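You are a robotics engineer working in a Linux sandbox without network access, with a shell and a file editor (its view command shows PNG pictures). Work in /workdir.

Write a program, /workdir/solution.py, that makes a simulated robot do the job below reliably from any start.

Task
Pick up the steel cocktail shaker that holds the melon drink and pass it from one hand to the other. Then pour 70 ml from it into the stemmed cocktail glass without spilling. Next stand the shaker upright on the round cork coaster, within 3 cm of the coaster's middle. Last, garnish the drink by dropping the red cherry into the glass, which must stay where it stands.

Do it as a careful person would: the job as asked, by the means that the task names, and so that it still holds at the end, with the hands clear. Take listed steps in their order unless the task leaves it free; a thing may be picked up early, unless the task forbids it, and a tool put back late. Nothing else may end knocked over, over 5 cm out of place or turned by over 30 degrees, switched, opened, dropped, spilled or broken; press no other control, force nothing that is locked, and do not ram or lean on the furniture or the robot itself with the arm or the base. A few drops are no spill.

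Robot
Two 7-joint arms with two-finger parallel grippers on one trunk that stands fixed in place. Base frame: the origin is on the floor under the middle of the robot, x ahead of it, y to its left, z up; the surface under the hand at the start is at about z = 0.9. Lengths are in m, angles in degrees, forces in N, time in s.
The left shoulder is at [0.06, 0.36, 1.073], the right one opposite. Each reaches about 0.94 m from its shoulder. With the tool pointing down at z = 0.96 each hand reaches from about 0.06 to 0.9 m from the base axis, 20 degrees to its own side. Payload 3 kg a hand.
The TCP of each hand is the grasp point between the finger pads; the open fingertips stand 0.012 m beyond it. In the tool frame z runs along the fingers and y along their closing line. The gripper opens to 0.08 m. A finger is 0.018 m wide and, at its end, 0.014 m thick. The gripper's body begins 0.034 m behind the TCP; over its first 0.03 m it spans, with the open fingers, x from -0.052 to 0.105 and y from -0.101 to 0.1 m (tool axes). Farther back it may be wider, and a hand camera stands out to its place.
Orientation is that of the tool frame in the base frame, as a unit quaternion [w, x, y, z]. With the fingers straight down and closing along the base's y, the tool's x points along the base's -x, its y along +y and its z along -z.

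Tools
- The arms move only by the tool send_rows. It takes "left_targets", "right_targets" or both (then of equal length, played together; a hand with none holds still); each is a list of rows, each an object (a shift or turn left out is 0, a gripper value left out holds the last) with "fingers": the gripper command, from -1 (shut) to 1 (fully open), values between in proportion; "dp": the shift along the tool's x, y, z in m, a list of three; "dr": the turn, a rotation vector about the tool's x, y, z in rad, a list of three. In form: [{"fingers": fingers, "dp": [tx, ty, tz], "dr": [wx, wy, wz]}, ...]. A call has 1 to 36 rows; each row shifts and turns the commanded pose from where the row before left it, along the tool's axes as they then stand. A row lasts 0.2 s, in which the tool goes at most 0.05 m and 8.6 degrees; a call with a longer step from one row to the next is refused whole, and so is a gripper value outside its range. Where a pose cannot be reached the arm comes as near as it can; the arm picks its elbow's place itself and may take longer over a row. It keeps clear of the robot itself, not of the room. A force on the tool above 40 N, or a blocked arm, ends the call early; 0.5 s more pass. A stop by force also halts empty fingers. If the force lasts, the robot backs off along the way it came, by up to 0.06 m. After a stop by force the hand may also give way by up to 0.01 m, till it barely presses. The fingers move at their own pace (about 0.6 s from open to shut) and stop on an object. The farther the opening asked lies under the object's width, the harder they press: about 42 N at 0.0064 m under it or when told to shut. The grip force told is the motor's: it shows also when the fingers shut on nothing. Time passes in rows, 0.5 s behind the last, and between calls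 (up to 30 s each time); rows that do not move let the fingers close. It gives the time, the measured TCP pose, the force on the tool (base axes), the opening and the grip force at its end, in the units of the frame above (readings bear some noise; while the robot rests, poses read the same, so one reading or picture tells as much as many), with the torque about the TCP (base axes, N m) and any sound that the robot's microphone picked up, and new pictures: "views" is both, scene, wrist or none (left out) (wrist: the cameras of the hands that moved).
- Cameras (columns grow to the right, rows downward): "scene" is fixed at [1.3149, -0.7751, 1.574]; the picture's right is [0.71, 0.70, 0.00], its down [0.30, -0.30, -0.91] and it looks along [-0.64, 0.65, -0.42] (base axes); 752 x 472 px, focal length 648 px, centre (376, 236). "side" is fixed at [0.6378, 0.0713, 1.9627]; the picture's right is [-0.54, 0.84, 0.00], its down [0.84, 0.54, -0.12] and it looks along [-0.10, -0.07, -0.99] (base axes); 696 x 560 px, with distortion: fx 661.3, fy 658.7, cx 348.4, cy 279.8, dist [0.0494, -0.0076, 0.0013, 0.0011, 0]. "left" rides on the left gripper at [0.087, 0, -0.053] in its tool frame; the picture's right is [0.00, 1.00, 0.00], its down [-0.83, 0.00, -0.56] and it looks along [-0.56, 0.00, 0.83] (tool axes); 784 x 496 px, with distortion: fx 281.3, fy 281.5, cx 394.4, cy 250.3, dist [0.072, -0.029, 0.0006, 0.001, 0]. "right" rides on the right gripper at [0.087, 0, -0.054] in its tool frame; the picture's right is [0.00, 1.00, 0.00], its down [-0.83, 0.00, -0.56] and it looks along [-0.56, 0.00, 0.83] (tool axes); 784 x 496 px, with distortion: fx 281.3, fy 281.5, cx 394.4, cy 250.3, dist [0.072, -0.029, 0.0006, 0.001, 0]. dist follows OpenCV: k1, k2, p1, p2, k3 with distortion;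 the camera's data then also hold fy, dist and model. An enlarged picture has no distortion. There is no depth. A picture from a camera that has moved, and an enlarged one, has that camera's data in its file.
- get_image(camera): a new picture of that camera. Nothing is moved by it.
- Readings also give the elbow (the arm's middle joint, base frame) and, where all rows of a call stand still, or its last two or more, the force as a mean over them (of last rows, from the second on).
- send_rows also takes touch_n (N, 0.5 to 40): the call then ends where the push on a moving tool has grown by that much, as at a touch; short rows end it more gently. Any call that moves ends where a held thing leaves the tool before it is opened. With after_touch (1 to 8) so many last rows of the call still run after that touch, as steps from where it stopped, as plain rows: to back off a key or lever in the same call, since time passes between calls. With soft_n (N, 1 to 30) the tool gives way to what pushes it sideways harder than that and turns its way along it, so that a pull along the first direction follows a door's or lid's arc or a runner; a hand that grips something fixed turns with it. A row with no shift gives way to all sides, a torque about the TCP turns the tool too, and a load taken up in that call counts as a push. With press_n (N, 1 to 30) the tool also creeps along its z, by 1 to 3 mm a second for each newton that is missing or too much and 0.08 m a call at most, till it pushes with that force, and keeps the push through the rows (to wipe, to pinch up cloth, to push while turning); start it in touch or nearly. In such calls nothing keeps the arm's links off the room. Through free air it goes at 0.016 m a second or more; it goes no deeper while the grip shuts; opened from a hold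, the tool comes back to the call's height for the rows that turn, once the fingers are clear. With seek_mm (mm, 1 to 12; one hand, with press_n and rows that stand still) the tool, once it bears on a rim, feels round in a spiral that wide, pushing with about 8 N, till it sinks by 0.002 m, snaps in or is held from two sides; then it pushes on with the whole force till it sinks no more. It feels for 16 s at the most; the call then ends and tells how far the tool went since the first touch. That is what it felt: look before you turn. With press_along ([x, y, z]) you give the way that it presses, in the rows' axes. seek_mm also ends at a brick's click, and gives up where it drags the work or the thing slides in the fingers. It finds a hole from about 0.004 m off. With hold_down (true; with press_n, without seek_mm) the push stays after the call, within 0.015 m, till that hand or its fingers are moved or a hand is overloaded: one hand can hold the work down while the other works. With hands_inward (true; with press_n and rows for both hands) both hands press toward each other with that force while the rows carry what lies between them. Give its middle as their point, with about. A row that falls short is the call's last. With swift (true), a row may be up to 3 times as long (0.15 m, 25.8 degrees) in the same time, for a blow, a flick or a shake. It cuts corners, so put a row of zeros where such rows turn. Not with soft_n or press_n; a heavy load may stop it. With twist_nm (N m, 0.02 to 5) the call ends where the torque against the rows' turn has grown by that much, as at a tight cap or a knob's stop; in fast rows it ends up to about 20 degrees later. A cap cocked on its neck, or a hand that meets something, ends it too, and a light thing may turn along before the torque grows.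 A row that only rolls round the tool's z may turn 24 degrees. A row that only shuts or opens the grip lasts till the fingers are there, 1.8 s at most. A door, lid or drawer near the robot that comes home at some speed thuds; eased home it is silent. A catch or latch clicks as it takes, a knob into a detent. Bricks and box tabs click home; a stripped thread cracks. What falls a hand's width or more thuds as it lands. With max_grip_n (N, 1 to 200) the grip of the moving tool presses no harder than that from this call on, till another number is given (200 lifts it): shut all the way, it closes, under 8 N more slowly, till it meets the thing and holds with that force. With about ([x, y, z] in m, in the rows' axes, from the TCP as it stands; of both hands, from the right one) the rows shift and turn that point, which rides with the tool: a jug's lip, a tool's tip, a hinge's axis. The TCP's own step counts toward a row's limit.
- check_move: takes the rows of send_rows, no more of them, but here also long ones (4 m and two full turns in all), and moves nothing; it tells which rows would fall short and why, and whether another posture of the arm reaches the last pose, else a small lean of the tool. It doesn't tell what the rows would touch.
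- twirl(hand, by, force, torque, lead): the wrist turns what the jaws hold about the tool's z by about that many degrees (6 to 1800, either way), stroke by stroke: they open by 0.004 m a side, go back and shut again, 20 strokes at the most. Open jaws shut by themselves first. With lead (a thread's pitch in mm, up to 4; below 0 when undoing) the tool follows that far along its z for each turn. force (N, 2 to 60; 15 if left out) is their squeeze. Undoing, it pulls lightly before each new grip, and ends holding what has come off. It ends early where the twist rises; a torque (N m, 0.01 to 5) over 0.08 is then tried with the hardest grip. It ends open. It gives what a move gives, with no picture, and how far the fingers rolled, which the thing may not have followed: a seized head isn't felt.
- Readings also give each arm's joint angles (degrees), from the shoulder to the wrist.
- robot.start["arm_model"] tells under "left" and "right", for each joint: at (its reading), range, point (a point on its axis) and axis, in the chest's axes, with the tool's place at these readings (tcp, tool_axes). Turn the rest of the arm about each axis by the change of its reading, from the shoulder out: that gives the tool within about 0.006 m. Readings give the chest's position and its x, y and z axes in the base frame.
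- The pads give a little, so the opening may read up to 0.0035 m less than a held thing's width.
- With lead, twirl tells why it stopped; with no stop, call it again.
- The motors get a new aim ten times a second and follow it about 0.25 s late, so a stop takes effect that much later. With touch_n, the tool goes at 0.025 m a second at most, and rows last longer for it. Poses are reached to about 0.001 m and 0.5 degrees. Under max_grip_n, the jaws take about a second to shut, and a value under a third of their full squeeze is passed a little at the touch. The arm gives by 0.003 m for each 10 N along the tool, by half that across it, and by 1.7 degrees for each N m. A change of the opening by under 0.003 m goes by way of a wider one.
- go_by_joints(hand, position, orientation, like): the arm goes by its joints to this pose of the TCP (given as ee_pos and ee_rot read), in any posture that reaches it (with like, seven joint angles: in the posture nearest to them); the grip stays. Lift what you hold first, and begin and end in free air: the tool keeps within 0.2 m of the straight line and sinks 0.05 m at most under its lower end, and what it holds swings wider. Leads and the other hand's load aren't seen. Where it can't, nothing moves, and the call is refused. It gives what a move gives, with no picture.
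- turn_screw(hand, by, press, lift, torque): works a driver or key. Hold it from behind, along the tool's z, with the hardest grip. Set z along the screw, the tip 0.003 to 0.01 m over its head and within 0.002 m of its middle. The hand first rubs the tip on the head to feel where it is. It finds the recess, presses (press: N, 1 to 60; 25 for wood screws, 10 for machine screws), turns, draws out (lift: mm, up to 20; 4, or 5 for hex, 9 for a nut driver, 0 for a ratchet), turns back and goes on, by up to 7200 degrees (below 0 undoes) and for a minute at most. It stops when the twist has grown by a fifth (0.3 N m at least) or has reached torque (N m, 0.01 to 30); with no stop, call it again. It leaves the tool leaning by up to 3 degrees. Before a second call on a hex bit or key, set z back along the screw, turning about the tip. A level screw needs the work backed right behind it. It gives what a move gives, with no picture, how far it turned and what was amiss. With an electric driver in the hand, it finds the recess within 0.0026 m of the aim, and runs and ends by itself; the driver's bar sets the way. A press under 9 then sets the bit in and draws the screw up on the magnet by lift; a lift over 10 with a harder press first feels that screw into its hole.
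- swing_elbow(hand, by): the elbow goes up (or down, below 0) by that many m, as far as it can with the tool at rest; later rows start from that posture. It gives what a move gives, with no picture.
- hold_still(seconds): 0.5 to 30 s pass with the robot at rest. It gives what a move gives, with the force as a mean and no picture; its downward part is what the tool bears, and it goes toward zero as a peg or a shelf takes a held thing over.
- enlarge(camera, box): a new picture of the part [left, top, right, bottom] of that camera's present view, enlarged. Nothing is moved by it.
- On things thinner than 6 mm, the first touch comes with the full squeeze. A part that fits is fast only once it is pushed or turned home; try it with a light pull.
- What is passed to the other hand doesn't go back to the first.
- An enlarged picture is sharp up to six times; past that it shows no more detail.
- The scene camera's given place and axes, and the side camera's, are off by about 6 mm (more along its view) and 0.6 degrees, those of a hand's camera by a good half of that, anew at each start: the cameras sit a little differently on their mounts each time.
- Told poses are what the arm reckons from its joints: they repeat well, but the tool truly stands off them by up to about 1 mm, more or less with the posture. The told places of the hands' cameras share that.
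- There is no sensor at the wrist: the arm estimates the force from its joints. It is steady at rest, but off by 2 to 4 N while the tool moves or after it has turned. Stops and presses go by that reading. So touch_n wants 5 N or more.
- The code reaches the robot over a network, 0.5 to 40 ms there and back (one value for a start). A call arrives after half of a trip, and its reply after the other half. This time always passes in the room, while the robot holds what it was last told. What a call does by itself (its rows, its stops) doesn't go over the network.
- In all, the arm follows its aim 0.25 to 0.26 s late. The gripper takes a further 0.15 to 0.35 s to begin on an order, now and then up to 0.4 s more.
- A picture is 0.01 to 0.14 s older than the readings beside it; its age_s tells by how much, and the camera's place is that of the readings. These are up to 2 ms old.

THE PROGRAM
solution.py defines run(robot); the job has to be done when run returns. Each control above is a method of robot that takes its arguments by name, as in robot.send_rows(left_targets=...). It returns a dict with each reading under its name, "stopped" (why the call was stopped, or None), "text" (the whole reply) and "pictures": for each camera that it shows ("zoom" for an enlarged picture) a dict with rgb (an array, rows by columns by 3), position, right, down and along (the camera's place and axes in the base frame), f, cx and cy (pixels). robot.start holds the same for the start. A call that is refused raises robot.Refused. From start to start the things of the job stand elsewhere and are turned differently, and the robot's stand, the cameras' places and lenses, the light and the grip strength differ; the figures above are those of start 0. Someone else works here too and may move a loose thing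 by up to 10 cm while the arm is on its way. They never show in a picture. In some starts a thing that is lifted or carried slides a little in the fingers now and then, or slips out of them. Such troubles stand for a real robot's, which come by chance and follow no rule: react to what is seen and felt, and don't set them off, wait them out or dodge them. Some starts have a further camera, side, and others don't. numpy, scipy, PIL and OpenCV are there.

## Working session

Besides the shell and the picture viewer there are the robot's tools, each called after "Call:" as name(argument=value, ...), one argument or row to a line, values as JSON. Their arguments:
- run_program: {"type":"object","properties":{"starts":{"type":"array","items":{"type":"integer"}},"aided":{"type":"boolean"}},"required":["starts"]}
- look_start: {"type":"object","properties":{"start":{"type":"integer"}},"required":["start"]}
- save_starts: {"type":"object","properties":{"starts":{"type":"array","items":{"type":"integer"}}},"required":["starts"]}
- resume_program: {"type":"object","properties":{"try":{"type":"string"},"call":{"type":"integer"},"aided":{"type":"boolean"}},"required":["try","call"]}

Start 0 reads:
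clock: 0.0
left_ee_pos: [0.4531, 0.2668, 1.3276]
left_ee_rot: [0.0, 0.001, 1.0, 0.0]
left_contact_force: [0.0, 0.0, 0.0]
left_wrist_torque: [0.0, 0.0, 0.0]
left_grip_width: 0.08
left_grip_force: 0.0
left_joint angles: [7.5, -23.8, 4.2, 105.1, 1.7, 98.6, 11.5]
left_elbow: [0.0079, 0.3609, 1.3949]
right_ee_pos: [0.5264, -0.1273, 1.3451]
right_ee_rot: [0.0, 0.0, 1.0, 0.0]
right_contact_force: [0.0, 0.0, 0.0]
right_wrist_torque: [0.0, 0.0, 0.0]
right_grip_width: 0.08
right_grip_force: 0.1
right_joint angles: [20.8, -1.3, 5.6, 79.2, 0.1, 102.1, 26.4]
right_elbow: [0.127, -0.3261, 1.391]
chest position: [-0.0002, 0.0001, 1.0729]
chest axes: [[1.0, -0.0002, 0.0], [0.0002, 1.0, 0.0], [0.0, 0.0, 1.0]]
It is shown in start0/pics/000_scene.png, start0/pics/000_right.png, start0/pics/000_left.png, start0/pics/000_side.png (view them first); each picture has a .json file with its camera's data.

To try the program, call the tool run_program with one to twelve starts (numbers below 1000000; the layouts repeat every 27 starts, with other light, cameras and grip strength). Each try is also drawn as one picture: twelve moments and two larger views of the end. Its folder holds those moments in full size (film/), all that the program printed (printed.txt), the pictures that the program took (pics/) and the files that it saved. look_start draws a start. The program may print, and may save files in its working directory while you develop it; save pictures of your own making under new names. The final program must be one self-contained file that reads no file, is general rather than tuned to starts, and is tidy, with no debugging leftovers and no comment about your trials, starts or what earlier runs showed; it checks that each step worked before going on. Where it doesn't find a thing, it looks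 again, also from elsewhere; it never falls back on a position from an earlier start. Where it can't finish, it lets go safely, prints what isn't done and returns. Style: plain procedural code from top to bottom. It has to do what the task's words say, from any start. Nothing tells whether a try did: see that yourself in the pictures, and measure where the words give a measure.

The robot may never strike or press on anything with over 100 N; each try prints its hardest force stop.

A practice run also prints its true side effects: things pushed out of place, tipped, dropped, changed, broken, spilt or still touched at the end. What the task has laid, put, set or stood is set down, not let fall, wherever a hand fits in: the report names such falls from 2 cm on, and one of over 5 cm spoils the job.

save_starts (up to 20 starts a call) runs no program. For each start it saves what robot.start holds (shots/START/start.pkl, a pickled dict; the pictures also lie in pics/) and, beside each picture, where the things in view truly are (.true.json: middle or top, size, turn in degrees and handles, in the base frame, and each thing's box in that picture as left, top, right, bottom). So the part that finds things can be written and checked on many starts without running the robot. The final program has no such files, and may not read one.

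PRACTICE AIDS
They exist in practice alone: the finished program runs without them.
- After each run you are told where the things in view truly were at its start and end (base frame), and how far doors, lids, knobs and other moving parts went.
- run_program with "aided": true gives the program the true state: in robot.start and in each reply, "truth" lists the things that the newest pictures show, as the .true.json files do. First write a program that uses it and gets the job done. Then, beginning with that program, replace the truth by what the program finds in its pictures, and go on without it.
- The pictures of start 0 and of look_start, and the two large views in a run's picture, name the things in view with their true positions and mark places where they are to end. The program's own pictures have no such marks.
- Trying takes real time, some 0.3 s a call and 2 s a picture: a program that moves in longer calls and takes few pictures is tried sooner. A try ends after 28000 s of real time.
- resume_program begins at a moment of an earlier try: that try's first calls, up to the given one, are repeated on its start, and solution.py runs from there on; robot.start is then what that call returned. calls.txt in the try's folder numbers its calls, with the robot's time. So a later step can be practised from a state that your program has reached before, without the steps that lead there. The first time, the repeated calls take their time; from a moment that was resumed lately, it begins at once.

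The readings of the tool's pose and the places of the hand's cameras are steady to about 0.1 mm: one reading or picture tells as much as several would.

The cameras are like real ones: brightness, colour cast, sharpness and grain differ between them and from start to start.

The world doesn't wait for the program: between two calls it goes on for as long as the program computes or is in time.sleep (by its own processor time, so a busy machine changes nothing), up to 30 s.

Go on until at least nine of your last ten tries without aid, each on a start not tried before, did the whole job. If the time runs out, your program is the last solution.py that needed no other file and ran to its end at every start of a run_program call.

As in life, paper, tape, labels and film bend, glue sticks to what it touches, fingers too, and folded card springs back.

```bash
cd /workdir; ls -laR . | head -50; cat start0/pics/*.json; nproc; python3 -c "import cv2, scipy, numpy; print(cv2.__version__, scipy.__version__, numpy.__version__)"; pip list 2>/dev/null
```

```text
.:
total 16
drwxr-xr-x  4 agent agent 4096 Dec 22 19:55 .
drwxr-xr-x 22 root  root  4096 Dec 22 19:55 ..
drwxr-xr-x  2 agent agent 4096 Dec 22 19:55 pics
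drwxr-xr-x  3 agent agent 4096 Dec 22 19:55 start0

./pics:
total 8
drwxr-xr-x 2 agent agent 4096 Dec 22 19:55 .
drwxr-xr-x 4 agent agent 4096 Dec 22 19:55 ..

./start0:
total 12
drwxr-xr-x 3 agent agent 4096 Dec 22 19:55 .
drwxr-xr-x 4 agent agent 4096 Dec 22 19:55 ..
drwxr-xr-x 2 agent agent 4096 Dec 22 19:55 pics

./start0/pics:
total 1804
drwxr-xr-x 2 agent agent   4096 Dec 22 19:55 .
drwxr-xr-x 3 agent agent   4096 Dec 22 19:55 ..
-rw-r--r-- 1 agent agent    270 Jan  1  1970 000_left.json
-rw-r--r-- 1 agent agent 386902 Jan  1  1970 000_left.png
-rw-r--r-- 1 agent agent    271 Jan  1  1970 000_right.json
-rw-r--r-- 1 agent agent 408604 Jan  1  1970 000_right.png
-rw-r--r-- 1 agent agent    197 Jan  1  1970 000_scene.json
-rw-r--r-- 1 agent agent 430527 Jan  1  1970 000_scene.png
-rw-r--r-- 1 agent agent    275 Jan  1  1970 000_side.json
-rw-r--r-- 1 agent agent 589235 Jan  1  1970 000_side.png
{"position": [0.3659, 0.2663, 1.3808], "right": [0.0006, 1.0, -0.0001], "down": [0.8265, -0.0005, 0.563], "along": [0.563, -0.0005, -0.8265], "f": 281.3, "cx": 394.4, "cy": 250.3, "fy": 281.5, "dist": [0.072, -0.029, 0.0006, 0.001, 0], "model": "radial", "age_s": 0.112}{"position": [0.4389, -0.1276, 1.399], "right": [0.0003, 1.0, 0.0002], "down": [0.8263, -0.0004, 0.5631], "along": [0.5631, -0.0001, -0.8263], "f": 281.3, "cx": 394.4, "cy": 250.3, "fy": 281.5, "dist": [0.072, -0.029, 0.0006, 0.001, 0], "model": "radial", "age_s": 0.103}{"position": [1.3149, -0.7751, 1.574], "right": [0.7116, 0.7026, 0.0], "down": [0.2957, -0.2995, -0.9071], "along": [-0.6374, 0.6455, -0.4208], "f": 648.4, "cx": 376.0, "cy": 236.0, "age_s": 0.095}{"position": [0.6378, 0.0713, 1.9627], "right": [-0.5394, 0.842, 0.0], "down": [0.8357, 0.5353, -0.1225], "along": [-0.1032, -0.0661, -0.9925], "f": 661.3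, "cx": 348.4, "cy": 279.8, "fy": 658.7, "dist": [0.0494, -0.0076, 0.0013, 0.0011, 0], "model": "radial", "age_s": 0.096}2
4.12.0 1.16.1 2.3.5
```

View /workdir/start0/pics/000_scene.png

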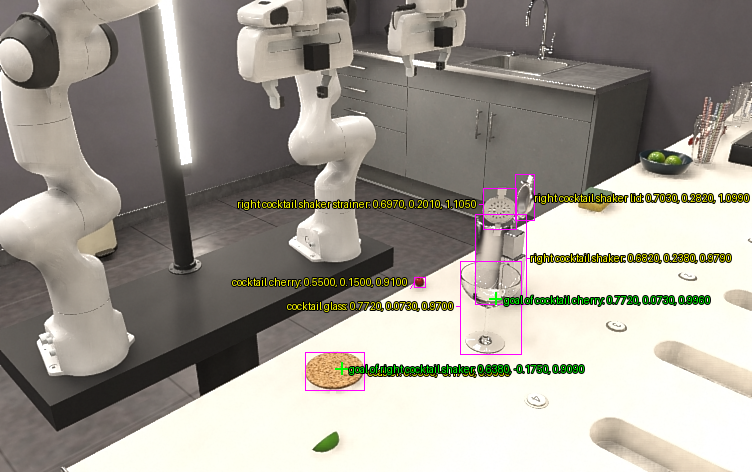

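View /workdir/start0/pics/000_right.png

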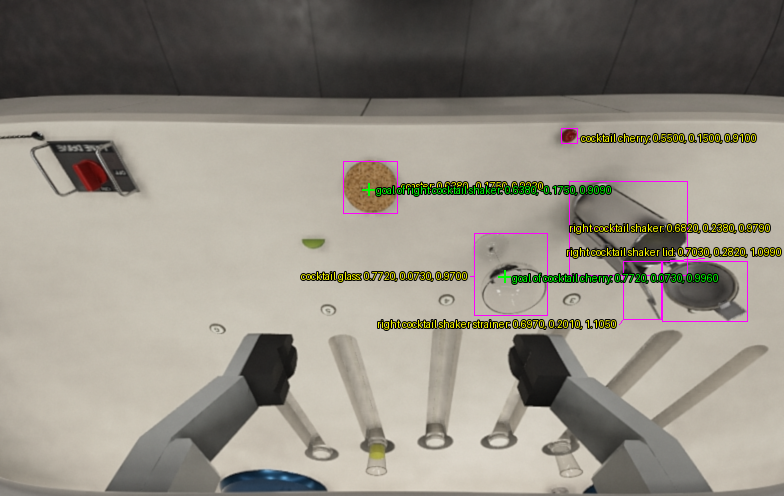

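View /workdir/start0/pics/000_left.png

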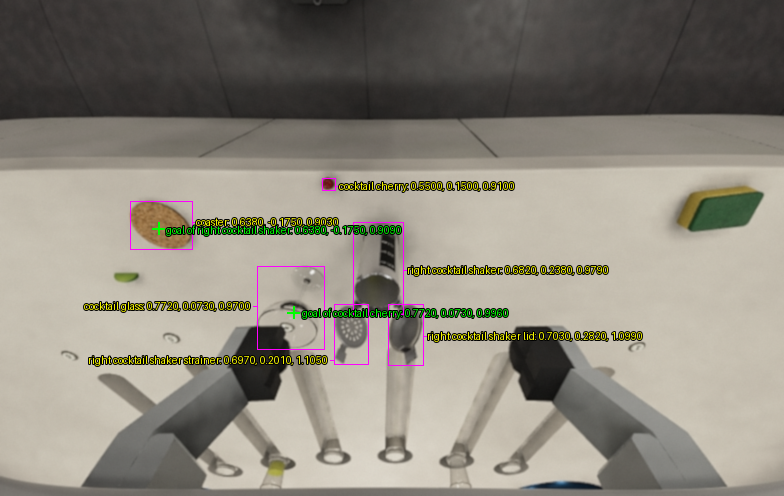

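View /workdir/start0/pics/000_side.png

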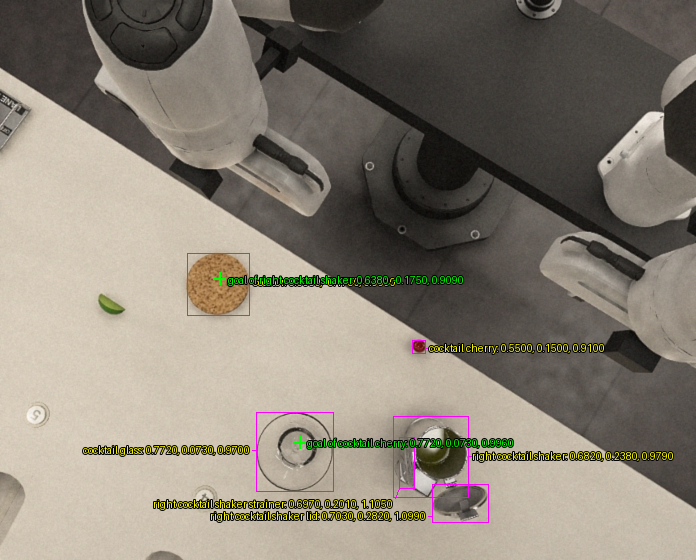

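Call:
save_starts(
  starts=[0,1,2,3,4,5,6,7,8,9,10,11,12,13,14,15,16,17,18,19],
)

```text
shots/0: start.pkl, pics/000_scene.true.json, pics/000_right.true.json, pics/000_left.true.json, pics/000_side.true.json
shots/1: start.pkl, pics/000_scene.true.json, pics/000_right.true.json, pics/000_left.true.json, pics/000_side.true.json
shots/2: start.pkl, pics/000_scene.true.json, pics/000_right.true.json, pics/000_left.true.json, pics/000_side.true.json
shots/3: start.pkl, pics/000_scene.true.json, pics/000_right.true.json, pics/000_left.true.json, pics/000_side.true.json
shots/4: start.pkl, pics/000_scene.true.json, pics/000_right.true.json, pics/000_left.true.json, pics/000_side.true.json
shots/5: start.pkl, pics/000_scene.true.json, pics/000_right.true.json, pics/000_left.true.json, pics/000_side.true.json
shots/6: start.pkl, pics/000_scene.true.json, pics/000_right.true.json, pics/000_left.true.json, pics/000_side.true.json
shots/7: start.pkl, pics/000_scene.true.json, pics/000_right.true.json, pics/000_left.true.json, pics/000_side.true.json
shots/8: start.pkl, pics/000_scene.true.json, pics/000_right.true.json, pics/000_left.true.json, pics/000_side.true.json
shots/9: start.pkl, pics/000_scene.true.json, pics/000_right.true.json, pics/000_left.true.json, pics/000_side.true.json
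shots/10: start.pkl, pics/000_scene.true.json, pics/000_right.true.json, pics/000_left.true.json, pics/000_side.true.json
shots/11: start.pkl, pics/000_scene.true.json, pics/000_right.true.json, pics/000_left.true.json, pics/000_side.true.json
shots/12: start.pkl, pics/000_scene.true.json, pics/000_right.true.json, pics/000_left.true.json, pics/000_side.true.json
shots/13: start.pkl, pics/000_scene.true.json, pics/000_right.true.json, pics/000_left.true.json, pics/000_side.true.json
shots/14: start.pkl, pics/000_scene.true.json, pics/000_right.true.json, pics/000_left.true.json, pics/000_side.true.json
shots/15: start.pkl, pics/000_scene.true.json, pics/000_right.true.json, pics/000_left.true.json, pics/000_side.true.json
shots/16: start.pkl, pics/000_scene.true.json, pics/000_right.true.json, pics/000_left.true.json, pics/000_side.true.json
shots/17: start.pkl, pics/000_scene.true.json, pics/000_right.true.json, pics/000_left.true.json, pics/000_side.true.json
shots/18: start.pkl, pics/000_scene.true.json, pics/000_right.true.json, pics/000_left.true.json, pics/000_side.true.json
shots/19: start.pkl, pics/000_scene.true.json, pics/000_right.true.json, pics/000_left.true.json, pics/000_side.true.json
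```

Call:
save_starts(
  starts=[20,21,22,23,24,25,26],
)

```text
shots/20: start.pkl, pics/000_scene.true.json, pics/000_right.true.json, pics/000_left.true.json, pics/000_side.true.json
shots/21: start.pkl, pics/000_scene.true.json, pics/000_right.true.json, pics/000_left.true.json, pics/000_side.true.json
shots/22: start.pkl, pics/000_scene.true.json, pics/000_right.true.json, pics/000_left.true.json, pics/000_side.true.json
shots/23: start.pkl, pics/000_scene.true.json, pics/000_right.true.json, pics/000_left.true.json, pics/000_side.true.json
shots/24: start.pkl, pics/000_scene.true.json, pics/000_right.true.json, pics/000_left.true.json, pics/000_side.true.json
shots/25: start.pkl, pics/000_scene.true.json, pics/000_right.true.json, pics/000_left.true.json, pics/000_side.true.json
shots/26: start.pkl, pics/000_scene.true.json, pics/000_right.true.json, pics/000_left.true.json, pics/000_side.true.json
```

```bash
cd /workdir; ls shots/0 shots/0/pics; cat shots/0/pics/000_scene.true.json; echo; python3 -c "
import pickle
d=pickle.load(open('shots/0/start.pkl','rb'))
for k,v in d.items():
    if k=='pictures':
        for c,p in v.items(): print(c,{a:(b if a!='rgb' else b.shape) for a,b in p.items()})
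    else: print(k,v)
"
```

```text
shots/0:
pics
start.pkl

shots/0/pics:
000_left.json
000_left.png
000_left.true.json
000_right.json
000_right.png
000_right.true.json
000_scene.json
000_scene.png
000_scene.true.json
000_side.json
000_side.png
000_side.true.json
{"time_s": 0.0, "things": [{"name": "right cocktail shaker", "centre": [0.682, 0.238, 0.979], "size": [0.068, 0.1, 0.158], "yaw": -90.0, "tilt": 0, "foot_top_z": [0.9, 1.058], "box": [475, 214, 526, 304]}, {"name": "cocktail glass", "centre": [0.772, 0.073, 0.97], "size": [0.103, 0.1, 0.14], "yaw": -81.0, "tilt": 0, "foot_top_z": [0.9, 1.04], "handles": [[0.772, 0.073, 0.952]], "box": [460, 261, 521, 354]}, {"name": "coaster", "centre": [0.638, -0.175, 0.903], "size": [0.1, 0.1, 0.006], "yaw": 19.0, "tilt": 0, "foot_top_z": [0.9, 0.906], "box": [305, 352, 364, 390]}, {"name": "cocktail cherry", "centre": [0.55, 0.15, 0.91], "size": [0.022, 0.022, 0.02], "yaw": -37.0, "tilt": 6, "foot_top_z": [0.898, 0.921], "box": [414, 277, 425, 287]}, {"name": "right cocktail shaker strainer", "centre": [0.697, 0.201, 1.105], "handles": [[0.705, 0.191, 1.143]], "moves": "turns", "axis": [0.77, 0.64, 0.0], "pivot": [0.693, 0.206, 1.058], "now": 102.0, "shut_open": [0.0, 104.0], "box": [483, 188, 516, 229]}, {"name": "right cocktail shaker lid", "centre": [0.703, 0.282, 1.099], "handles": [[0.705, 0.285, 1.143]], "moves": "turns", "axis": [-0.77, 0.64, 0.0], "pivot": [0.693, 0.27, 1.058], "now": 102.1, "shut_open": [0.0, 104.0], "box": [515, 174, 534, 220]}]}
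stopped None
text clock: 0.0
left_ee_pos: [0.4531, 0.2668, 1.3276]
left_ee_rot: [0.0, 0.001, 1.0, 0.0]
left_contact_force: [0.0, 0.0, 0.0]
left_wrist_torque: [0.0, 0.0, 0.0]
left_grip_width: 0.08
left_grip_force: 0.0
left_joint angles: [7.5, -23.8, 4.2, 105.1, 1.7, 98.6, 11.5]
left_elbow: [0.0079, 0.3609, 1.3949]
right_ee_pos: [0.5264, -0.1273, 1.3451]
right_ee_rot: [0.0, 0.0, 1.0, 0.0]
right_contact_force: [0.0, 0.0, 0.0]
right_wrist_torque: [0.0, 0.0, 0.0]
right_grip_width: 0.08
right_grip_force: 0.1
right_joint angles: [20.8, -1.3, 5.6, 79.2, 0.1, 102.1, 26.4]
right_elbow: [0.127, -0.3261, 1.391]
chest position: [-0.0002, 0.0001, 1.0729]
chest axes: [[1.0, -0.0002, 0.0], [0.0002, 1.0, 0.0], [0.0, 0.0, 1.0]]
clock 0.0
left_ee_pos [0.4531, 0.2668, 1.3276]
left_ee_rot [0.0, 0.001, 1.0, 0.0]
left_contact_force [0.0, 0.0, 0.0]
left_wrist_torque [0.0, 0.0, 0.0]
left_grip_width 0.08
left_grip_force 0.0
left_joint angles [7.5, -23.8, 4.2, 105.1, 1.7, 98.6, 11.5]
left_elbow [0.0079, 0.3609, 1.3949]
right_ee_pos [0.5264, -0.1273, 1.3451]
right_ee_rot [0.0, 0.0, 1.0, 0.0]
right_contact_force [0.0, 0.0, 0.0]
right_wrist_torque [0.0, 0.0, 0.0]
right_grip_width 0.08
right_grip_force 0.1
right_joint angles [20.8, -1.3, 5.6, 79.2, 0.1, 102.1, 26.4]
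right_elbow [0.127, -0.3261, 1.391]
chest position [-0.0002, 0.0001, 1.0729]
chest axes [[1.0, -0.0002, 0.0], [0.0002, 1.0, 0.0], [0.0, 0.0, 1.0]]
scene {'position': array([ 1.3149, -0.7751,  1.574 ]), 'right': array([0.7116, 0.7026, 0.    ]), 'down': array([ 0.2957, -0.2995, -0.9071]), 'along': array([-0.6374,  0.6455, -0.4208]), 'f': 648.4, 'cx': 376.0, 'cy': 236.0, 'age_s': 0.095, 'rgb': (472, 752, 3)}
right {'position': array([ 0.4389, -0.1276,  1.399 ]), 'right': array([3.e-04, 1.e+00, 2.e-04]), 'down': array([ 8.263e-01, -4.000e-04,  5.631e-01]), 'along': array([ 5.631e-01, -1.000e-04, -8.263e-01]), 'f': 281.3, 'cx': 394.4, 'cy': 250.3, 'fy': 281.5, 'dist': array([ 0.072 , -0.029 ,  0.0006,  0.001 ,  0.    ]), 'model': 'radial', 'age_s': 0.103, 'rgb': (496, 784, 3)}
left {'position': array([0.3659, 0.2663, 1.3808]), 'right': array([ 6.e-04,  1.e+00, -1.e-04]), 'down': array([ 8.265e-01, -5.000e-04,  5.630e-01]), 'along': array([ 5.630e-01, -5.000e-04, -8.265e-01]), 'f': 281.3, 'cx': 394.4, 'cy': 250.3, 'fy': 281.5, 'dist': array([ 0.072 , -0.029 ,  0.0006,  0.001 ,  0.    ]), 'model': 'radial', 'age_s': 0.112, 'rgb': (496, 784, 3)}
side {'position': array([0.6378, 0.0713, 1.9627]), 'right': array([-0.5394,  0.842 ,  0.    ]), 'down': array([ 0.8357,  0.5353, -0.1225]), 'along': array([-0.1032, -0.0661, -0.9925]), 'f': 661.3, 'cx': 348.4, 'cy': 279.8, 'fy': 658.7, 'dist': array([ 0.0494, -0.0076,  0.0013,  0.0011,  0.    ]), 'model': 'radial', 'age_s': 0.096, 'rgb': (560, 696, 3)}
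arm_model {'left': {'at': [7.48, -23.79, 4.21, 105.07, 1.73, 98.65, 11.55], 'range': [[-164.0, 164.0], [-99.0, 99.0], [-164.0, 164.0], [6.0, 174.0], [-164.0, 164.0], [-33.0, 179.0], [-209.0, 119.0]], 'point': [[0.06, 0.36, 0.0], [0.06, 0.36, 0.0], [-0.0664, 0.3766, 0.2892], [0.0075, 0.3608, 0.3223], [0.3667, 0.2846, 0.4617], [0.3667, 0.2846, 0.4617], [0.4529, 0.2669, 0.3547]], 'axis': [[0.0, 0.0, -1.0], [0.1301, 0.9915, 0.0], [0.3999, -0.0525, -0.9151], [0.1963, 0.9801, 0.0296], [-0.9685, 0.1985, -0.1505], [0.2009, 0.9796, -0.0003], [-0.0001, 0.0003, 1.0]], 'slides': [False, False, False, False, False, False, False], 'tcp': [0.453, 0.2669, 0.2547], 'tool_axes': [[-1.0, 0.0007, -0.0001], [0.0007, 1.0, -0.0003], [0.0001, -0.0003, -1.0]]}, 'right': {'at': [20.78, -1.32, 5.63, 79.18, 0.12, 102.12, 26.45], 'range': [[-164.0, 164.0], [-99.0, 99.0], [-164.0, 164.0], [6.0, 174.0], [-164.0, 164.0], [-33.0, 179.0], [-209.0, 119.0]], 'point': [[0.06, -0.36, 0.0], [0.06, -0.36, 0.0], [0.0532, -0.3626, 0.3159], [0.127, -0.3259, 0.3178], [0.4476, -0.1663, 0.4792], [0.4476, -0.1663, 0.4792], [0.5264, -0.1272, 0.3722]], 'axis': [[0.0, 0.0, 1.0], [-0.3548, 0.9349, 0.0], [-0.0216, -0.0082, 0.9997], [-0.4448, 0.8957, -0.0023], [0.8754, 0.4352, 0.2102], [-0.4451, 0.8955, -0.0003], [0.0004, -0.0001, -1.0]], 'slides': [False, False, False, False, False, False, False], 'tcp': [0.5265, -0.1272, 0.2722], 'tool_axes': [[-1.0, 0.0003, -0.0004], [0.0003, 1.0, -0.0001], [0.0004, -0.0001, -1.0]]}}
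```

```bash
cd /workdir; cat > tab.py <<'E'
import json,pickle,glob,sys,os
import numpy as np
for s in sorted(int(x) for x in os.listdir('shots')):
    d=pickle.load(open(f'shots/{s}/start.pkl','rb'))
    th={}
    for f in glob.glob(f'shots/{s}/pics/*.true.json'):
        for t in json.load(open(f))['things']: th[t['name']]=t
    print('---',s,list(d['pictures']),d['left_ee_pos'],d['right_ee_pos'],d['chest position'], d['pictures']['scene']['position'],d['arm_model']['left']['point'][0])
    for n,t in th.items():
        print('   ',n,t['centre'],t.get('size',''),t.get('yaw',''),t.get('foot_top_z',''),t.get('pivot',''),t.get('axis',''),t.get('now',''))
E
python3 tab.py
```

```text
--- 0 ['scene', 'right', 'left', 'side'] [0.4531, 0.2668, 1.3276] [0.5264, -0.1273, 1.3451] [-0.0002, 0.0001, 1.0729] [ 1.3149 -0.7751  1.574 ] [0.06, 0.36, 0.0]
    right cocktail shaker [0.682, 0.238, 0.979] [0.068, 0.1, 0.158] -90.0 [0.9, 1.058]   
    cocktail glass [0.772, 0.073, 0.97] [0.103, 0.1, 0.14] -81.0 [0.9, 1.04]   
    coaster [0.638, -0.175, 0.903] [0.1, 0.1, 0.006] 19.0 [0.9, 0.906]   
    cocktail cherry [0.55, 0.15, 0.91] [0.022, 0.022, 0.02] -37.0 [0.898, 0.921]   
    right cocktail shaker strainer [0.697, 0.201, 1.105]    [0.693, 0.206, 1.058] [0.77, 0.64, 0.0] 102.0
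    right cocktail shaker lid [0.703, 0.282, 1.099]    [0.693, 0.27, 1.058] [-0.77, 0.64, 0.0] 102.1
--- 1 ['scene', 'right', 'left', 'side'] [0.5029, 0.1319, 1.3114] [0.4967, -0.3098, 1.3424] [0.0001, 0.0001, 1.0731] [ 0.9156 -0.7375  1.374 ] [0.06, 0.36, 0.0]
    right cocktail shaker [0.749, 0.199, 0.979] [0.068, 0.1, 0.158] -90.0 [0.9, 1.058]   
    cocktail glass [0.763, -0.106, 0.97] [0.103, 0.1, 0.14] 139.0 [0.9, 1.04]   
    coaster [0.582, -0.23, 0.903] [0.1, 0.1, 0.006] -128.0 [0.9, 0.906]   
    cocktail cherry [0.648, -0.047, 0.91] [0.022, 0.022, 0.02] -3.0 [0.898, 0.921]   
    right cocktail shaker strainer [0.764, 0.162, 1.105]    [0.76, 0.167, 1.058] [0.77, 0.64, 0.0] 102.0
    right cocktail shaker lid [0.77, 0.243, 1.099]    [0.76, 0.231, 1.058] [-0.77, 0.64, 0.0] 102.1
--- 2 ['scene', 'right', 'left', 'side'] [0.4868, 0.2866, 1.3426] [0.5426, -0.0755, 1.2995] [0.0001, 0.0, 1.073] [ 0.9731 -0.7043  1.5264] [0.06, 0.36, 0.0]
    right cocktail shaker [0.652, 0.413, 0.979] [0.068, 0.1, 0.158] -90.0 [0.9, 1.058]   
    cocktail glass [0.84, 0.114, 0.97] [0.103, 0.1, 0.14] -100.0 [0.9, 1.04]   
    coaster [0.853, -0.189, 0.903] [0.1, 0.1, 0.006] -111.0 [0.9, 0.906]   
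    cocktail cherry [0.763, 0.317, 0.91] [0.022, 0.022, 0.02] 48.0 [0.898, 0.921]   
    right cocktail shaker strainer [0.667, 0.376, 1.105]    [0.663, 0.381, 1.058] [0.77, 0.64, 0.0] 102.0
    right cocktail shaker lid [0.673, 0.457, 1.099]    [0.663, 0.445, 1.058] [-0.77, 0.64, 0.0] 102.1
--- 3 ['scene', 'right', 'left', 'side'] [0.4919, 0.1963, 1.3502] [0.4862, -0.2599, 1.3281] [0.0001, 0.0, 1.0729] [ 1.1301 -0.7597  1.3867] [0.06, 0.36, 0.0]
    right cocktail shaker [0.531, 0.358, 0.979] [0.068, 0.1, 0.158] -90.0 [0.9, 1.058]   
    cocktail glass [0.67, -0.003, 0.97] [0.103, 0.1, 0.14] -37.0 [0.9, 1.04]   
    coaster [0.694, -0.377, 0.903] [0.1, 0.1, 0.006] 116.0 [0.9, 0.906]   
    cocktail cherry [0.531, 0.033, 0.91] [0.022, 0.022, 0.02] -47.0 [0.898, 0.921]   
    right cocktail shaker strainer [0.546, 0.321, 1.105]    [0.542, 0.326, 1.058] [0.77, 0.64, 0.0] 102.0
    right cocktail shaker lid [0.552, 0.402, 1.099]    [0.542, 0.39, 1.058] [-0.77, 0.64, 0.0] 102.1
    lime wedge [0.591, -0.35, 0.909] [0.048, 0.021, 0.018] -90.0 [0.9, 0.918]   
--- 4 ['scene', 'right', 'left', 'side'] [0.5252, 0.2671, 1.3534] [0.459, -0.1572, 1.3365] [0.0003, 0.0, 1.073] [ 0.9348 -0.6469  1.4236] [0.06, 0.36, 0.0]
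    right cocktail shaker [0.712, 0.21, 0.979] [0.068, 0.1, 0.158] -90.0 [0.9, 1.058]   
    cocktail glass [0.841, 0.056, 0.97] [0.103, 0.1, 0.14] 24.0 [0.9, 1.04]   
    coaster [0.684, -0.051, 0.903] [0.1, 0.1, 0.006] 98.0 [0.9, 0.906]   
    cocktail cherry [0.728, 0.086, 0.91] [0.022, 0.022, 0.02] 60.0 [0.898, 0.921]   
    right cocktail shaker lid [0.733, 0.254, 1.099]    [0.723, 0.242, 1.058] [-0.77, 0.64, 0.0] 102.1
    right cocktail shaker strainer [0.727, 0.173, 1.105]    [0.723, 0.178, 1.058] [0.77, 0.64, 0.0] 102.0
--- 5 ['scene', 'right', 'left', 'side'] [0.5012, 0.4464, 1.381] [0.4779, -0.0847, 1.3599] [0.0, -0.0, 1.073] [ 0.3634 -0.688   1.3303] [0.06, 0.36, 0.0]
    right cocktail shaker [0.548, 0.464, 0.979] [0.068, 0.1, 0.158] -90.0 [0.9, 1.058]   
    cocktail glass [0.7, 0.155, 0.97] [0.103, 0.1, 0.14] -103.0 [0.9, 1.04]   
    coaster [0.616, -0.132, 0.903] [0.1, 0.1, 0.006] 177.0 [0.9, 0.906]   
    cocktail cherry [0.563, 0.3, 0.91] [0.022, 0.022, 0.02] -73.0 [0.898, 0.921]   
    right cocktail shaker strainer [0.563, 0.427, 1.105]    [0.559, 0.432, 1.058] [0.77, 0.64, 0.0] 102.0
    right cocktail shaker lid [0.569, 0.508, 1.099]    [0.559, 0.496, 1.058] [-0.77, 0.64, 0.0] 102.1
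--- 6 ['scene', 'right', 'left', 'side'] [0.5192, 0.2565, 1.3394] [0.4552, -0.1684, 1.3752] [0.0001, 0.0001, 1.0731] [ 0.9437 -0.7288  1.3619] [0.06, 0.36, 0.0]
    right cocktail shaker [0.694, 0.336, 0.979] [0.068, 0.1, 0.158] -90.0 [0.9, 1.058]   
    cocktail glass [0.821, 0.101, 0.97] [0.103, 0.1, 0.14] -17.0 [0.9, 1.04]   
    coaster [0.805, -0.152, 0.903] [0.1, 0.1, 0.006] 151.0 [0.9, 0.906]   
    cocktail cherry [0.706, 0.156, 0.91] [0.022, 0.022, 0.02] 73.0 [0.898, 0.921]   
    right cocktail shaker strainer [0.709, 0.299, 1.105]    [0.705, 0.304, 1.058] [0.77, 0.64, 0.0] 102.0
    right cocktail shaker lid [0.715, 0.38, 1.099]    [0.705, 0.368, 1.058] [-0.77, 0.64, 0.0] 102.1
--- 7 ['scene', 'right', 'left', 'side'] [0.5505, 0.2453, 1.3235] [0.4462, -0.1907, 1.3618] [0.0001, -0.0001, 1.073] [ 0.9332 -0.6407  1.4116] [0.06, 0.36, 0.0]
    right cocktail shaker [0.639, 0.27, 0.979] [0.068, 0.1, 0.158] -90.0 [0.9, 1.058]   
    cocktail glass [0.698, -0.025, 0.97] [0.103, 0.1, 0.14] -171.0 [0.9, 1.04]   
    coaster [0.633, -0.163, 0.903] [0.1, 0.1, 0.006] 98.0 [0.9, 0.906]   
    cocktail cherry [0.598, 0.07, 0.91] [0.022, 0.022, 0.02] 136.0 [0.898, 0.921]   
    right cocktail shaker strainer [0.654, 0.233, 1.105]    [0.65, 0.238, 1.058] [0.77, 0.64, 0.0] 102.0
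    right cocktail shaker lid [0.66, 0.314, 1.099]    [0.65, 0.302, 1.058] [-0.77, 0.64, 0.0] 102.1
--- 8 ['scene', 'right', 'left', 'side'] [0.4831, 0.0446, 1.2938] [0.4398, -0.31, 1.278] [0.0001, -0.0, 1.0731] [ 0.6454 -1.0593  1.3032] [0.06, 0.36, 0.0]
    right cocktail shaker [0.611, 0.046, 0.979] [0.068, 0.1, 0.158] -90.0 [0.9, 1.058]   
    cocktail glass [0.658, -0.164, 0.97] [0.103, 0.1, 0.14] 50.0 [0.9, 1.04]   
    coaster [0.738, -0.429, 0.903] [0.1, 0.1, 0.006] 95.0 [0.9, 0.906]   
    cocktail cherry [0.58, -0.038, 0.91] [0.022, 0.022, 0.02] -109.0 [0.898, 0.921]   
    right cocktail shaker strainer [0.626, 0.009, 1.105]    [0.622, 0.014, 1.058] [0.77, 0.64, 0.0] 102.0
    right cocktail shaker lid [0.632, 0.09, 1.099]    [0.622, 0.078, 1.058] [-0.77, 0.64, 0.0] 102.1
--- 9 ['scene', 'right', 'left', 'side'] [0.5656, 0.2504, 1.3308] [0.4671, -0.1329, 1.3236] [0.0, 0.0001, 1.0729] [ 0.7902 -0.7773  1.4839] [0.06, 0.36, 0.0]
    right cocktail shaker [0.67, 0.298, 0.979] [0.068, 0.1, 0.158] -90.0 [0.9, 1.058]   
    cocktail glass [0.764, -0.015, 0.97] [0.103, 0.1, 0.14] 133.0 [0.9, 1.04]   
    coaster [0.65, -0.257, 0.903] [0.1, 0.1, 0.006] 52.0 [0.9, 0.906]   
    cocktail cherry [0.598, 0.155, 0.91] [0.022, 0.022, 0.02] -57.0 [0.898, 0.921]   
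    right cocktail shaker strainer [0.685, 0.261, 1.105]    [0.681, 0.266, 1.058] [0.77, 0.64, 0.0] 102.0
    right cocktail shaker lid [0.691, 0.342, 1.099]    [0.681, 0.33, 1.058] [-0.77, 0.64, 0.0] 102.1
--- 10 ['scene', 'right', 'left', 'side'] [0.4366, 0.2117, 1.3268] [0.4608, -0.1519, 1.3498] [-0.0, 0.0001, 1.0731] [0.6429 0.7333 1.487 ] [0.06, 0.36, 0.0]
    right cocktail shaker [0.752, 0.144, 0.979] [0.068, 0.1, 0.158] -90.0 [0.9, 1.058]   
    cocktail glass [0.69, -0.016, 0.97] [0.103, 0.1, 0.14] 97.0 [0.9, 1.04]   
    coaster [0.681, -0.212, 0.903] [0.1, 0.1, 0.006] -53.0 [0.9, 0.906]   
    cocktail cherry [0.554, 0.201, 0.91] [0.022, 0.022, 0.02] 160.0 [0.898, 0.921]   
    right cocktail shaker lid [0.773, 0.188, 1.099]    [0.763, 0.176, 1.058] [-0.77, 0.64, 0.0] 102.1
    right cocktail shaker strainer [0.767, 0.107, 1.105]    [0.763, 0.112, 1.058] [0.77, 0.64, 0.0] 102.0
--- 11 ['scene', 'right', 'left', 'side'] [0.5502, 0.252, 1.3358] [0.4493, -0.1843, 1.371] [-0.0002, -0.0001, 1.073] [ 0.1517 -1.0826  1.3727] [0.06, 0.36, 0.0]
    right cocktail shaker [0.625, 0.366, 0.979] [0.068, 0.1, 0.158] -90.0 [0.9, 1.058]   
    cocktail glass [0.586, -0.007, 0.97] [0.103, 0.1, 0.14] 14.0 [0.9, 1.04]   
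    coaster [0.725, -0.129, 0.903] [0.1, 0.1, 0.006] -22.0 [0.9, 0.906]   
    cocktail cherry [0.499, 0.107, 0.91] [0.022, 0.022, 0.02] 13.0 [0.898, 0.921]   
    right cocktail shaker strainer [0.64, 0.329, 1.105]    [0.636, 0.334, 1.058] [0.77, 0.64, 0.0] 102.0
    right cocktail shaker lid [0.646, 0.41, 1.099]    [0.636, 0.398, 1.058] [-0.77, 0.64, 0.0] 102.1
--- 12 ['scene', 'right', 'left', 'side'] [0.5068, 0.1815, 1.3022] [0.4509, -0.1794, 1.3212] [0.0, 0.0001, 1.0731] [ 1.2654 -0.5009  1.302 ] [0.06, 0.36, 0.0]
    right cocktail shaker [0.651, 0.231, 0.979] [0.068, 0.1, 0.158] -90.0 [0.9, 1.058]   
    cocktail glass [0.672, -0.102, 0.97] [0.103, 0.1, 0.14] -82.0 [0.9, 1.04]   
    coaster [0.609, -0.306, 0.903] [0.1, 0.1, 0.006] 111.0 [0.9, 0.906]   
    cocktail cherry [0.638, 0.121, 0.91] [0.022, 0.022, 0.02] 90.0 [0.898, 0.921]   
    right cocktail shaker strainer [0.666, 0.194, 1.105]    [0.662, 0.199, 1.058] [0.77, 0.64, 0.0] 102.0
    right cocktail shaker lid [0.672, 0.275, 1.099]    [0.662, 0.263, 1.058] [-0.77, 0.64, 0.0] 102.1
--- 13 ['scene', 'right', 'left', 'side'] [0.4872, 0.3376, 1.3398] [0.4843, -0.0279, 1.3043] [0.0, -0.0, 1.0728] [ 1.0692 -0.3789  1.4175] [0.06, 0.36, 0.0]
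    right cocktail shaker [0.799, 0.344, 0.979] [0.068, 0.1, 0.158] -90.0 [0.9, 1.058]   
    cocktail glass [0.79, 0.214, 0.97] [0.103, 0.1, 0.14] -134.0 [0.9, 1.04]   
    coaster [0.685, 0.073, 0.903] [0.1, 0.1, 0.006] 173.0 [0.9, 0.906]   
    cocktail cherry [0.669, 0.32, 0.91] [0.022, 0.022, 0.02] 38.0 [0.898, 0.921]   
    right cocktail shaker strainer [0.814, 0.307, 1.105]    [0.81, 0.312, 1.058] [0.77, 0.64, 0.0] 102.0
    right cocktail shaker lid [0.82, 0.388, 1.099]    [0.81, 0.376, 1.058] [-0.77, 0.64, 0.0] 102.1
--- 14 ['scene', 'right', 'left', 'side'] [0.5352, 0.4226, 1.3745] [0.4098, -0.0253, 1.3358] [-0.0, 0.0, 1.0729] [ 0.8267 -0.6057  1.4779] [0.06, 0.36, 0.0]
    right cocktail shaker [0.669, 0.567, 0.979] [0.068, 0.1, 0.158] -90.0 [0.9, 1.058]   
    cocktail glass [0.778, 0.171, 0.97] [0.103, 0.1, 0.14] 2.0 [0.9, 1.04]   
    coaster [0.606, -0.111, 0.903] [0.1, 0.1, 0.006] -147.0 [0.9, 0.906]   
    cocktail cherry [0.698, 0.208, 0.91] [0.022, 0.022, 0.02] -128.0 [0.898, 0.921]   
    right cocktail shaker strainer [0.684, 0.53, 1.105]    [0.68, 0.535, 1.058] [0.77, 0.64, 0.0] 102.0
    right cocktail shaker lid [0.69, 0.611, 1.099]    [0.68, 0.599, 1.058] [-0.77, 0.64, 0.0] 102.1
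--- 15 ['scene', 'right', 'left', 'side'] [0.4066, 0.3476, 1.3456] [0.4851, 0.0064, 1.2956] [0.0, -0.0001, 1.073] [0.6954 0.9189 1.4347] [0.06, 0.36, 0.0]
    right cocktail shaker [0.599, 0.417, 0.979] [0.068, 0.1, 0.158] -90.0 [0.9, 1.058]   
    cocktail glass [0.723, 0.208, 0.97] [0.103, 0.1, 0.14] 157.0 [0.9, 1.04]   
    coaster [0.601, 0.024, 0.903] [0.1, 0.1, 0.006] -164.0 [0.9, 0.906]   
    cocktail cherry [0.655, 0.346, 0.91] [0.022, 0.022, 0.02] 164.0 [0.898, 0.921]   
    right cocktail shaker strainer [0.614, 0.38, 1.105]    [0.61, 0.385, 1.058] [0.77, 0.64, 0.0] 102.0
    right cocktail shaker lid [0.62, 0.461, 1.099]    [0.61, 0.449, 1.058] [-0.77, 0.64, 0.0] 102.1
--- 16 ['scene', 'right', 'left', 'side'] [0.5617, 0.3979, 1.3357] [0.4565, -0.1642, 1.3806] [-0.0, 0.0, 1.073] [ 1.0081 -0.6531  1.3721] [0.06, 0.36, 0.0]
    right cocktail shaker [0.54, 0.286, 0.979] [0.068, 0.1, 0.158] -90.0 [0.9, 1.058]   
    cocktail glass [0.715, 0.078, 0.97] [0.103, 0.1, 0.14] -153.0 [0.9, 1.04]   
    coaster [0.703, -0.159, 0.903] [0.1, 0.1, 0.006] -56.0 [0.9, 0.906]   
    cocktail cherry [0.511, 0.183, 0.91] [0.022, 0.022, 0.02] -115.0 [0.898, 0.921]   
    right cocktail shaker lid [0.561, 0.33, 1.099]    [0.551, 0.318, 1.058] [-0.77, 0.64, 0.0] 102.1
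    right cocktail shaker strainer [0.555, 0.249, 1.105]    [0.551, 0.254, 1.058] [0.77, 0.64, 0.0] 102.0
--- 17 ['scene', 'right', 'left', 'side'] [0.5051, 0.2651, 1.3202] [0.4562, -0.1647, 1.3626] [-0.0001, -0.0, 1.073] [ 0.5471 -0.6977  1.3795] [0.06, 0.36, 0.0]
    right cocktail shaker [0.708, 0.364, 0.979] [0.068, 0.1, 0.158] -90.0 [0.9, 1.058]   
    cocktail glass [0.851, -0.001, 0.97] [0.103, 0.1, 0.14] -2.0 [0.9, 1.04]   
    coaster [0.665, -0.111, 0.903] [0.1, 0.1, 0.006] 107.0 [0.9, 0.906]   
    cocktail cherry [0.711, 0.101, 0.91] [0.022, 0.022, 0.02] 89.0 [0.898, 0.921]   
    right cocktail shaker strainer [0.723, 0.327, 1.105]    [0.719, 0.332, 1.058] [0.77, 0.64, 0.0] 102.0
    right cocktail shaker lid [0.729, 0.408, 1.099]    [0.719, 0.396, 1.058] [-0.77, 0.64, 0.0] 102.1
--- 18 ['scene', 'right', 'left', 'side'] [0.4073, 0.3486, 1.2808] [0.4851, 0.001, 1.3029] [0.0001, 0.0001, 1.073] [ 0.6233 -0.9017  1.552 ] [0.06, 0.36, 0.0]
    right cocktail shaker [0.767, 0.507, 0.979] [0.068, 0.1, 0.158] -90.0 [0.9, 1.058]   
    cocktail glass [0.71, 0.203, 0.97] [0.103, 0.1, 0.14] -139.0 [0.9, 1.04]   
    coaster [0.747, 0.011, 0.903] [0.1, 0.1, 0.006] -93.0 [0.9, 0.906]   
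    cocktail cherry [0.642, 0.333, 0.91] [0.022, 0.022, 0.02] -4.0 [0.898, 0.921]   
    right cocktail shaker strainer [0.782, 0.47, 1.105]    [0.778, 0.475, 1.058] [0.77, 0.64, 0.0] 102.0
--- 19 ['scene', 'right', 'left', 'side'] [0.5517, 0.4011, 1.2863] [0.4686, -0.1261, 1.3791] [-0.0001, -0.0001, 1.0732] [ 1.0425 -0.77    1.2875] [0.06, 0.36, 0.0]
    right cocktail shaker [0.717, 0.474, 0.979] [0.068, 0.1, 0.158] -90.0 [0.9, 1.058]   
    cocktail glass [0.748, 0.018, 0.97] [0.103, 0.1, 0.14] -2.0 [0.9, 1.04]   
    coaster [0.795, -0.247, 0.903] [0.1, 0.1, 0.006] 19.0 [0.9, 0.906]   
    cocktail cherry [0.603, 0.228, 0.91] [0.022, 0.022, 0.02] -49.0 [0.898, 0.921]   
    right cocktail shaker strainer [0.732, 0.437, 1.105]    [0.728, 0.442, 1.058] [0.77, 0.64, 0.0] 102.0
    right cocktail shaker lid [0.738, 0.518, 1.099]    [0.728, 0.506, 1.058] [-0.77, 0.64, 0.0] 102.1
--- 20 ['scene', 'right', 'left', 'side'] [0.4389, 0.2062, 1.3481] [0.61, -0.2489, 1.2738] [0.0, 0.0, 1.0731] [ 1.1257 -0.7042  1.4027] [0.06, 0.36, 0.0]
    right cocktail shaker [0.777, 0.122, 0.979] [0.068, 0.1, 0.158] -90.0 [0.9, 1.058]   
    cocktail glass [0.825, -0.024, 0.97] [0.103, 0.1, 0.14] -35.0 [0.9, 1.04]   
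    coaster [0.772, -0.25, 0.903] [0.1, 0.1, 0.006] -160.0 [0.9, 0.906]   
    cocktail cherry [0.667, 0.074, 0.91] [0.022, 0.022, 0.02] -31.0 [0.898, 0.921]   
    lime wedge [0.722, -0.4, 0.909] [0.048, 0.021, 0.018] -90.0 [0.9, 0.918]   
    right cocktail shaker strainer [0.792, 0.085, 1.105]    [0.788, 0.09, 1.058] [0.77, 0.64, 0.0] 102.0
    right cocktail shaker lid [0.798, 0.166, 1.099]    [0.788, 0.154, 1.058] [-0.77, 0.64, 0.0] 102.1
--- 21 ['scene', 'right', 'left', 'side'] [0.4638, 0.2953, 1.2736] [0.4762, -0.0914, 1.3229] [0.0001, 0.0001, 1.0731] [ 0.9181 -0.5472  1.4682] [0.06, 0.36, 0.0]
    right cocktail shaker [0.694, 0.393, 0.979] [0.068, 0.1, 0.158] -90.0 [0.9, 1.058]   
    cocktail glass [0.797, 0.081, 0.97] [0.103, 0.1, 0.14] 111.0 [0.9, 1.04]   
    coaster [0.68, -0.069, 0.903] [0.1, 0.1, 0.006] -3.0 [0.9, 0.906]   
    cocktail cherry [0.606, 0.105, 0.91] [0.022, 0.022, 0.02] 56.0 [0.898, 0.921]   
    right cocktail shaker strainer [0.709, 0.356, 1.105]    [0.705, 0.361, 1.058] [0.77, 0.64, 0.0] 102.0
    right cocktail shaker lid [0.715, 0.437, 1.099]    [0.705, 0.425, 1.058] [-0.77, 0.64, 0.0] 102.1
--- 22 ['scene', 'right', 'left', 'side'] [0.5147, 0.1923, 1.3094] [0.4834, -0.2583, 1.3413] [0.0, 0.0001, 1.073] [ 0.1891 -0.7986  1.3349] [0.06, 0.36, 0.0]
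    right cocktail shaker [0.532, 0.267, 0.979] [0.068, 0.1, 0.158] -90.0 [0.9, 1.058]   
    cocktail glass [0.712, -0.073, 0.97] [0.103, 0.1, 0.14] 167.0 [0.9, 1.04]   
    coaster [0.723, -0.223, 0.903] [0.1, 0.1, 0.006] 154.0 [0.9, 0.906]   
    cocktail cherry [0.595, -0.009, 0.91] [0.022, 0.022, 0.02] 98.0 [0.898, 0.921]   
    right cocktail shaker strainer [0.547, 0.23, 1.105]    [0.543, 0.235, 1.058] [0.77, 0.64, 0.0] 102.0
    right cocktail shaker lid [0.553, 0.311, 1.099]    [0.543, 0.299, 1.058] [-0.77, 0.64, 0.0] 102.1
--- 23 ['scene', 'right', 'left', 'side'] [0.4785, 0.0812, 1.3166] [0.4575, -0.3594, 1.3796] [-0.0, -0.0, 1.0731] [ 0.7081 -0.9609  1.429 ] [0.06, 0.36, 0.0]
    right cocktail shaker [0.759, -0.001, 0.979] [0.068, 0.1, 0.158] -90.0 [0.9, 1.058]   
    cocktail glass [0.748, -0.143, 0.97] [0.103, 0.1, 0.14] 145.0 [0.9, 1.04]   
    coaster [0.74, -0.351, 0.903] [0.1, 0.1, 0.006] -40.0 [0.9, 0.906]   
    cocktail cherry [0.651, -0.046, 0.91] [0.022, 0.022, 0.02] -163.0 [0.898, 0.921]   
    right cocktail shaker lid [0.78, 0.043, 1.099]    [0.77, 0.031, 1.058] [-0.77, 0.64, 0.0] 102.1
    right cocktail shaker strainer [0.774, -0.038, 1.105]    [0.77, -0.033, 1.058] [0.77, 0.64, 0.0] 102.0
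--- 24 ['scene', 'right', 'left', 'side'] [0.5042, 0.2449, 1.3354] [0.4691, -0.1257, 1.3375] [0.0, 0.0002, 1.073] [ 0.8621 -0.626   1.4594] [0.06, 0.36, 0.0]
    right cocktail shaker [0.777, 0.336, 0.979] [0.068, 0.1, 0.158] -90.0 [0.9, 1.058]   
    cocktail glass [0.84, -0.083, 0.97] [0.103, 0.1, 0.14] -61.0 [0.9, 1.04]   
    coaster [0.644, -0.033, 0.903] [0.1, 0.1, 0.006] -32.0 [0.9, 0.906]   
    cocktail cherry [0.807, 0.158, 0.91] [0.022, 0.022, 0.02] -65.0 [0.898, 0.921]   
    right cocktail shaker strainer [0.792, 0.299, 1.105]    [0.788, 0.304, 1.058] [0.77, 0.64, 0.0] 102.0
    right cocktail shaker lid [0.798, 0.38, 1.099]    [0.788, 0.368, 1.058] [-0.77, 0.64, 0.0] 102.1
--- 25 ['scene', 'right', 'left', 'side'] [0.4812, 0.3572, 1.2841] [0.4842, -0.033, 1.301] [0.0001, -0.0, 1.073] [0.7459 0.9662 1.3492] [0.06, 0.36, 0.0]
    right cocktail shaker [0.57, 0.432, 0.979] [0.068, 0.1, 0.158] -90.0 [0.9, 1.058]   
    cocktail glass [0.717, 0.141, 0.97] [0.103, 0.1, 0.14] 27.0 [0.9, 1.04]   
    coaster [0.626, -0.058, 0.903] [0.1, 0.1, 0.006] -21.0 [0.9, 0.906]   
    cocktail cherry [0.697, 0.297, 0.91] [0.022, 0.022, 0.02] -92.0 [0.898, 0.921]   
    right cocktail shaker strainer [0.585, 0.395, 1.105]    [0.581, 0.4, 1.058] [0.77, 0.64, 0.0] 102.0
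    right cocktail shaker lid [0.591, 0.476, 1.099]    [0.581, 0.464, 1.058] [-0.77, 0.64, 0.0] 102.1
--- 26 ['scene', 'right', 'left', 'side'] [0.5975, 0.3015, 1.3005] [0.5142, -0.1832, 1.3351] [-0.0, -0.0, 1.0728] [ 0.4305 -1.1024  1.46  ] [0.06, 0.36, 0.0]
    right cocktail shaker [0.774, 0.211, 0.979] [0.068, 0.1, 0.158] -90.0 [0.9, 1.058]   
    cocktail glass [0.667, -0.035, 0.97] [0.103, 0.1, 0.14] 160.0 [0.9, 1.04]   
    coaster [0.673, -0.191, 0.903] [0.1, 0.1, 0.006] 99.0 [0.9, 0.906]   
    cocktail cherry [0.619, 0.069, 0.91] [0.022, 0.022, 0.02] -123.0 [0.898, 0.921]   
    right cocktail shaker lid [0.795, 0.255, 1.099]    [0.785, 0.243, 1.058] [-0.77, 0.64, 0.0] 102.1
    right cocktail shaker strainer [0.789, 0.174, 1.105]    [0.785, 0.179, 1.058] [0.77, 0.64, 0.0] 102.0
```

```bash
cd /workdir; mkdir -p tmp; python3 -c "
import pickle,numpy as np,cv2
for k in range(3):
    ims=[]
    for s in range(9*k,9*k+9):
        d=pickle.load(open(f'shots/{s}/start.pkl','rb'))
        im=cv2.resize(d['pictures']['scene']['rgb'],(640,402))[:,:,::-1].copy()
        cv2.putText(im,str(s),(5,25),0,0.9,(0,0,255),2)
        ims.append(im)
    cv2.imwrite(f'tmp/scene{k}.png',np.vstack([np.hstack(ims[i*3:i*3+3]) for i in range(3)]))
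"
```

```text
(no output)
```

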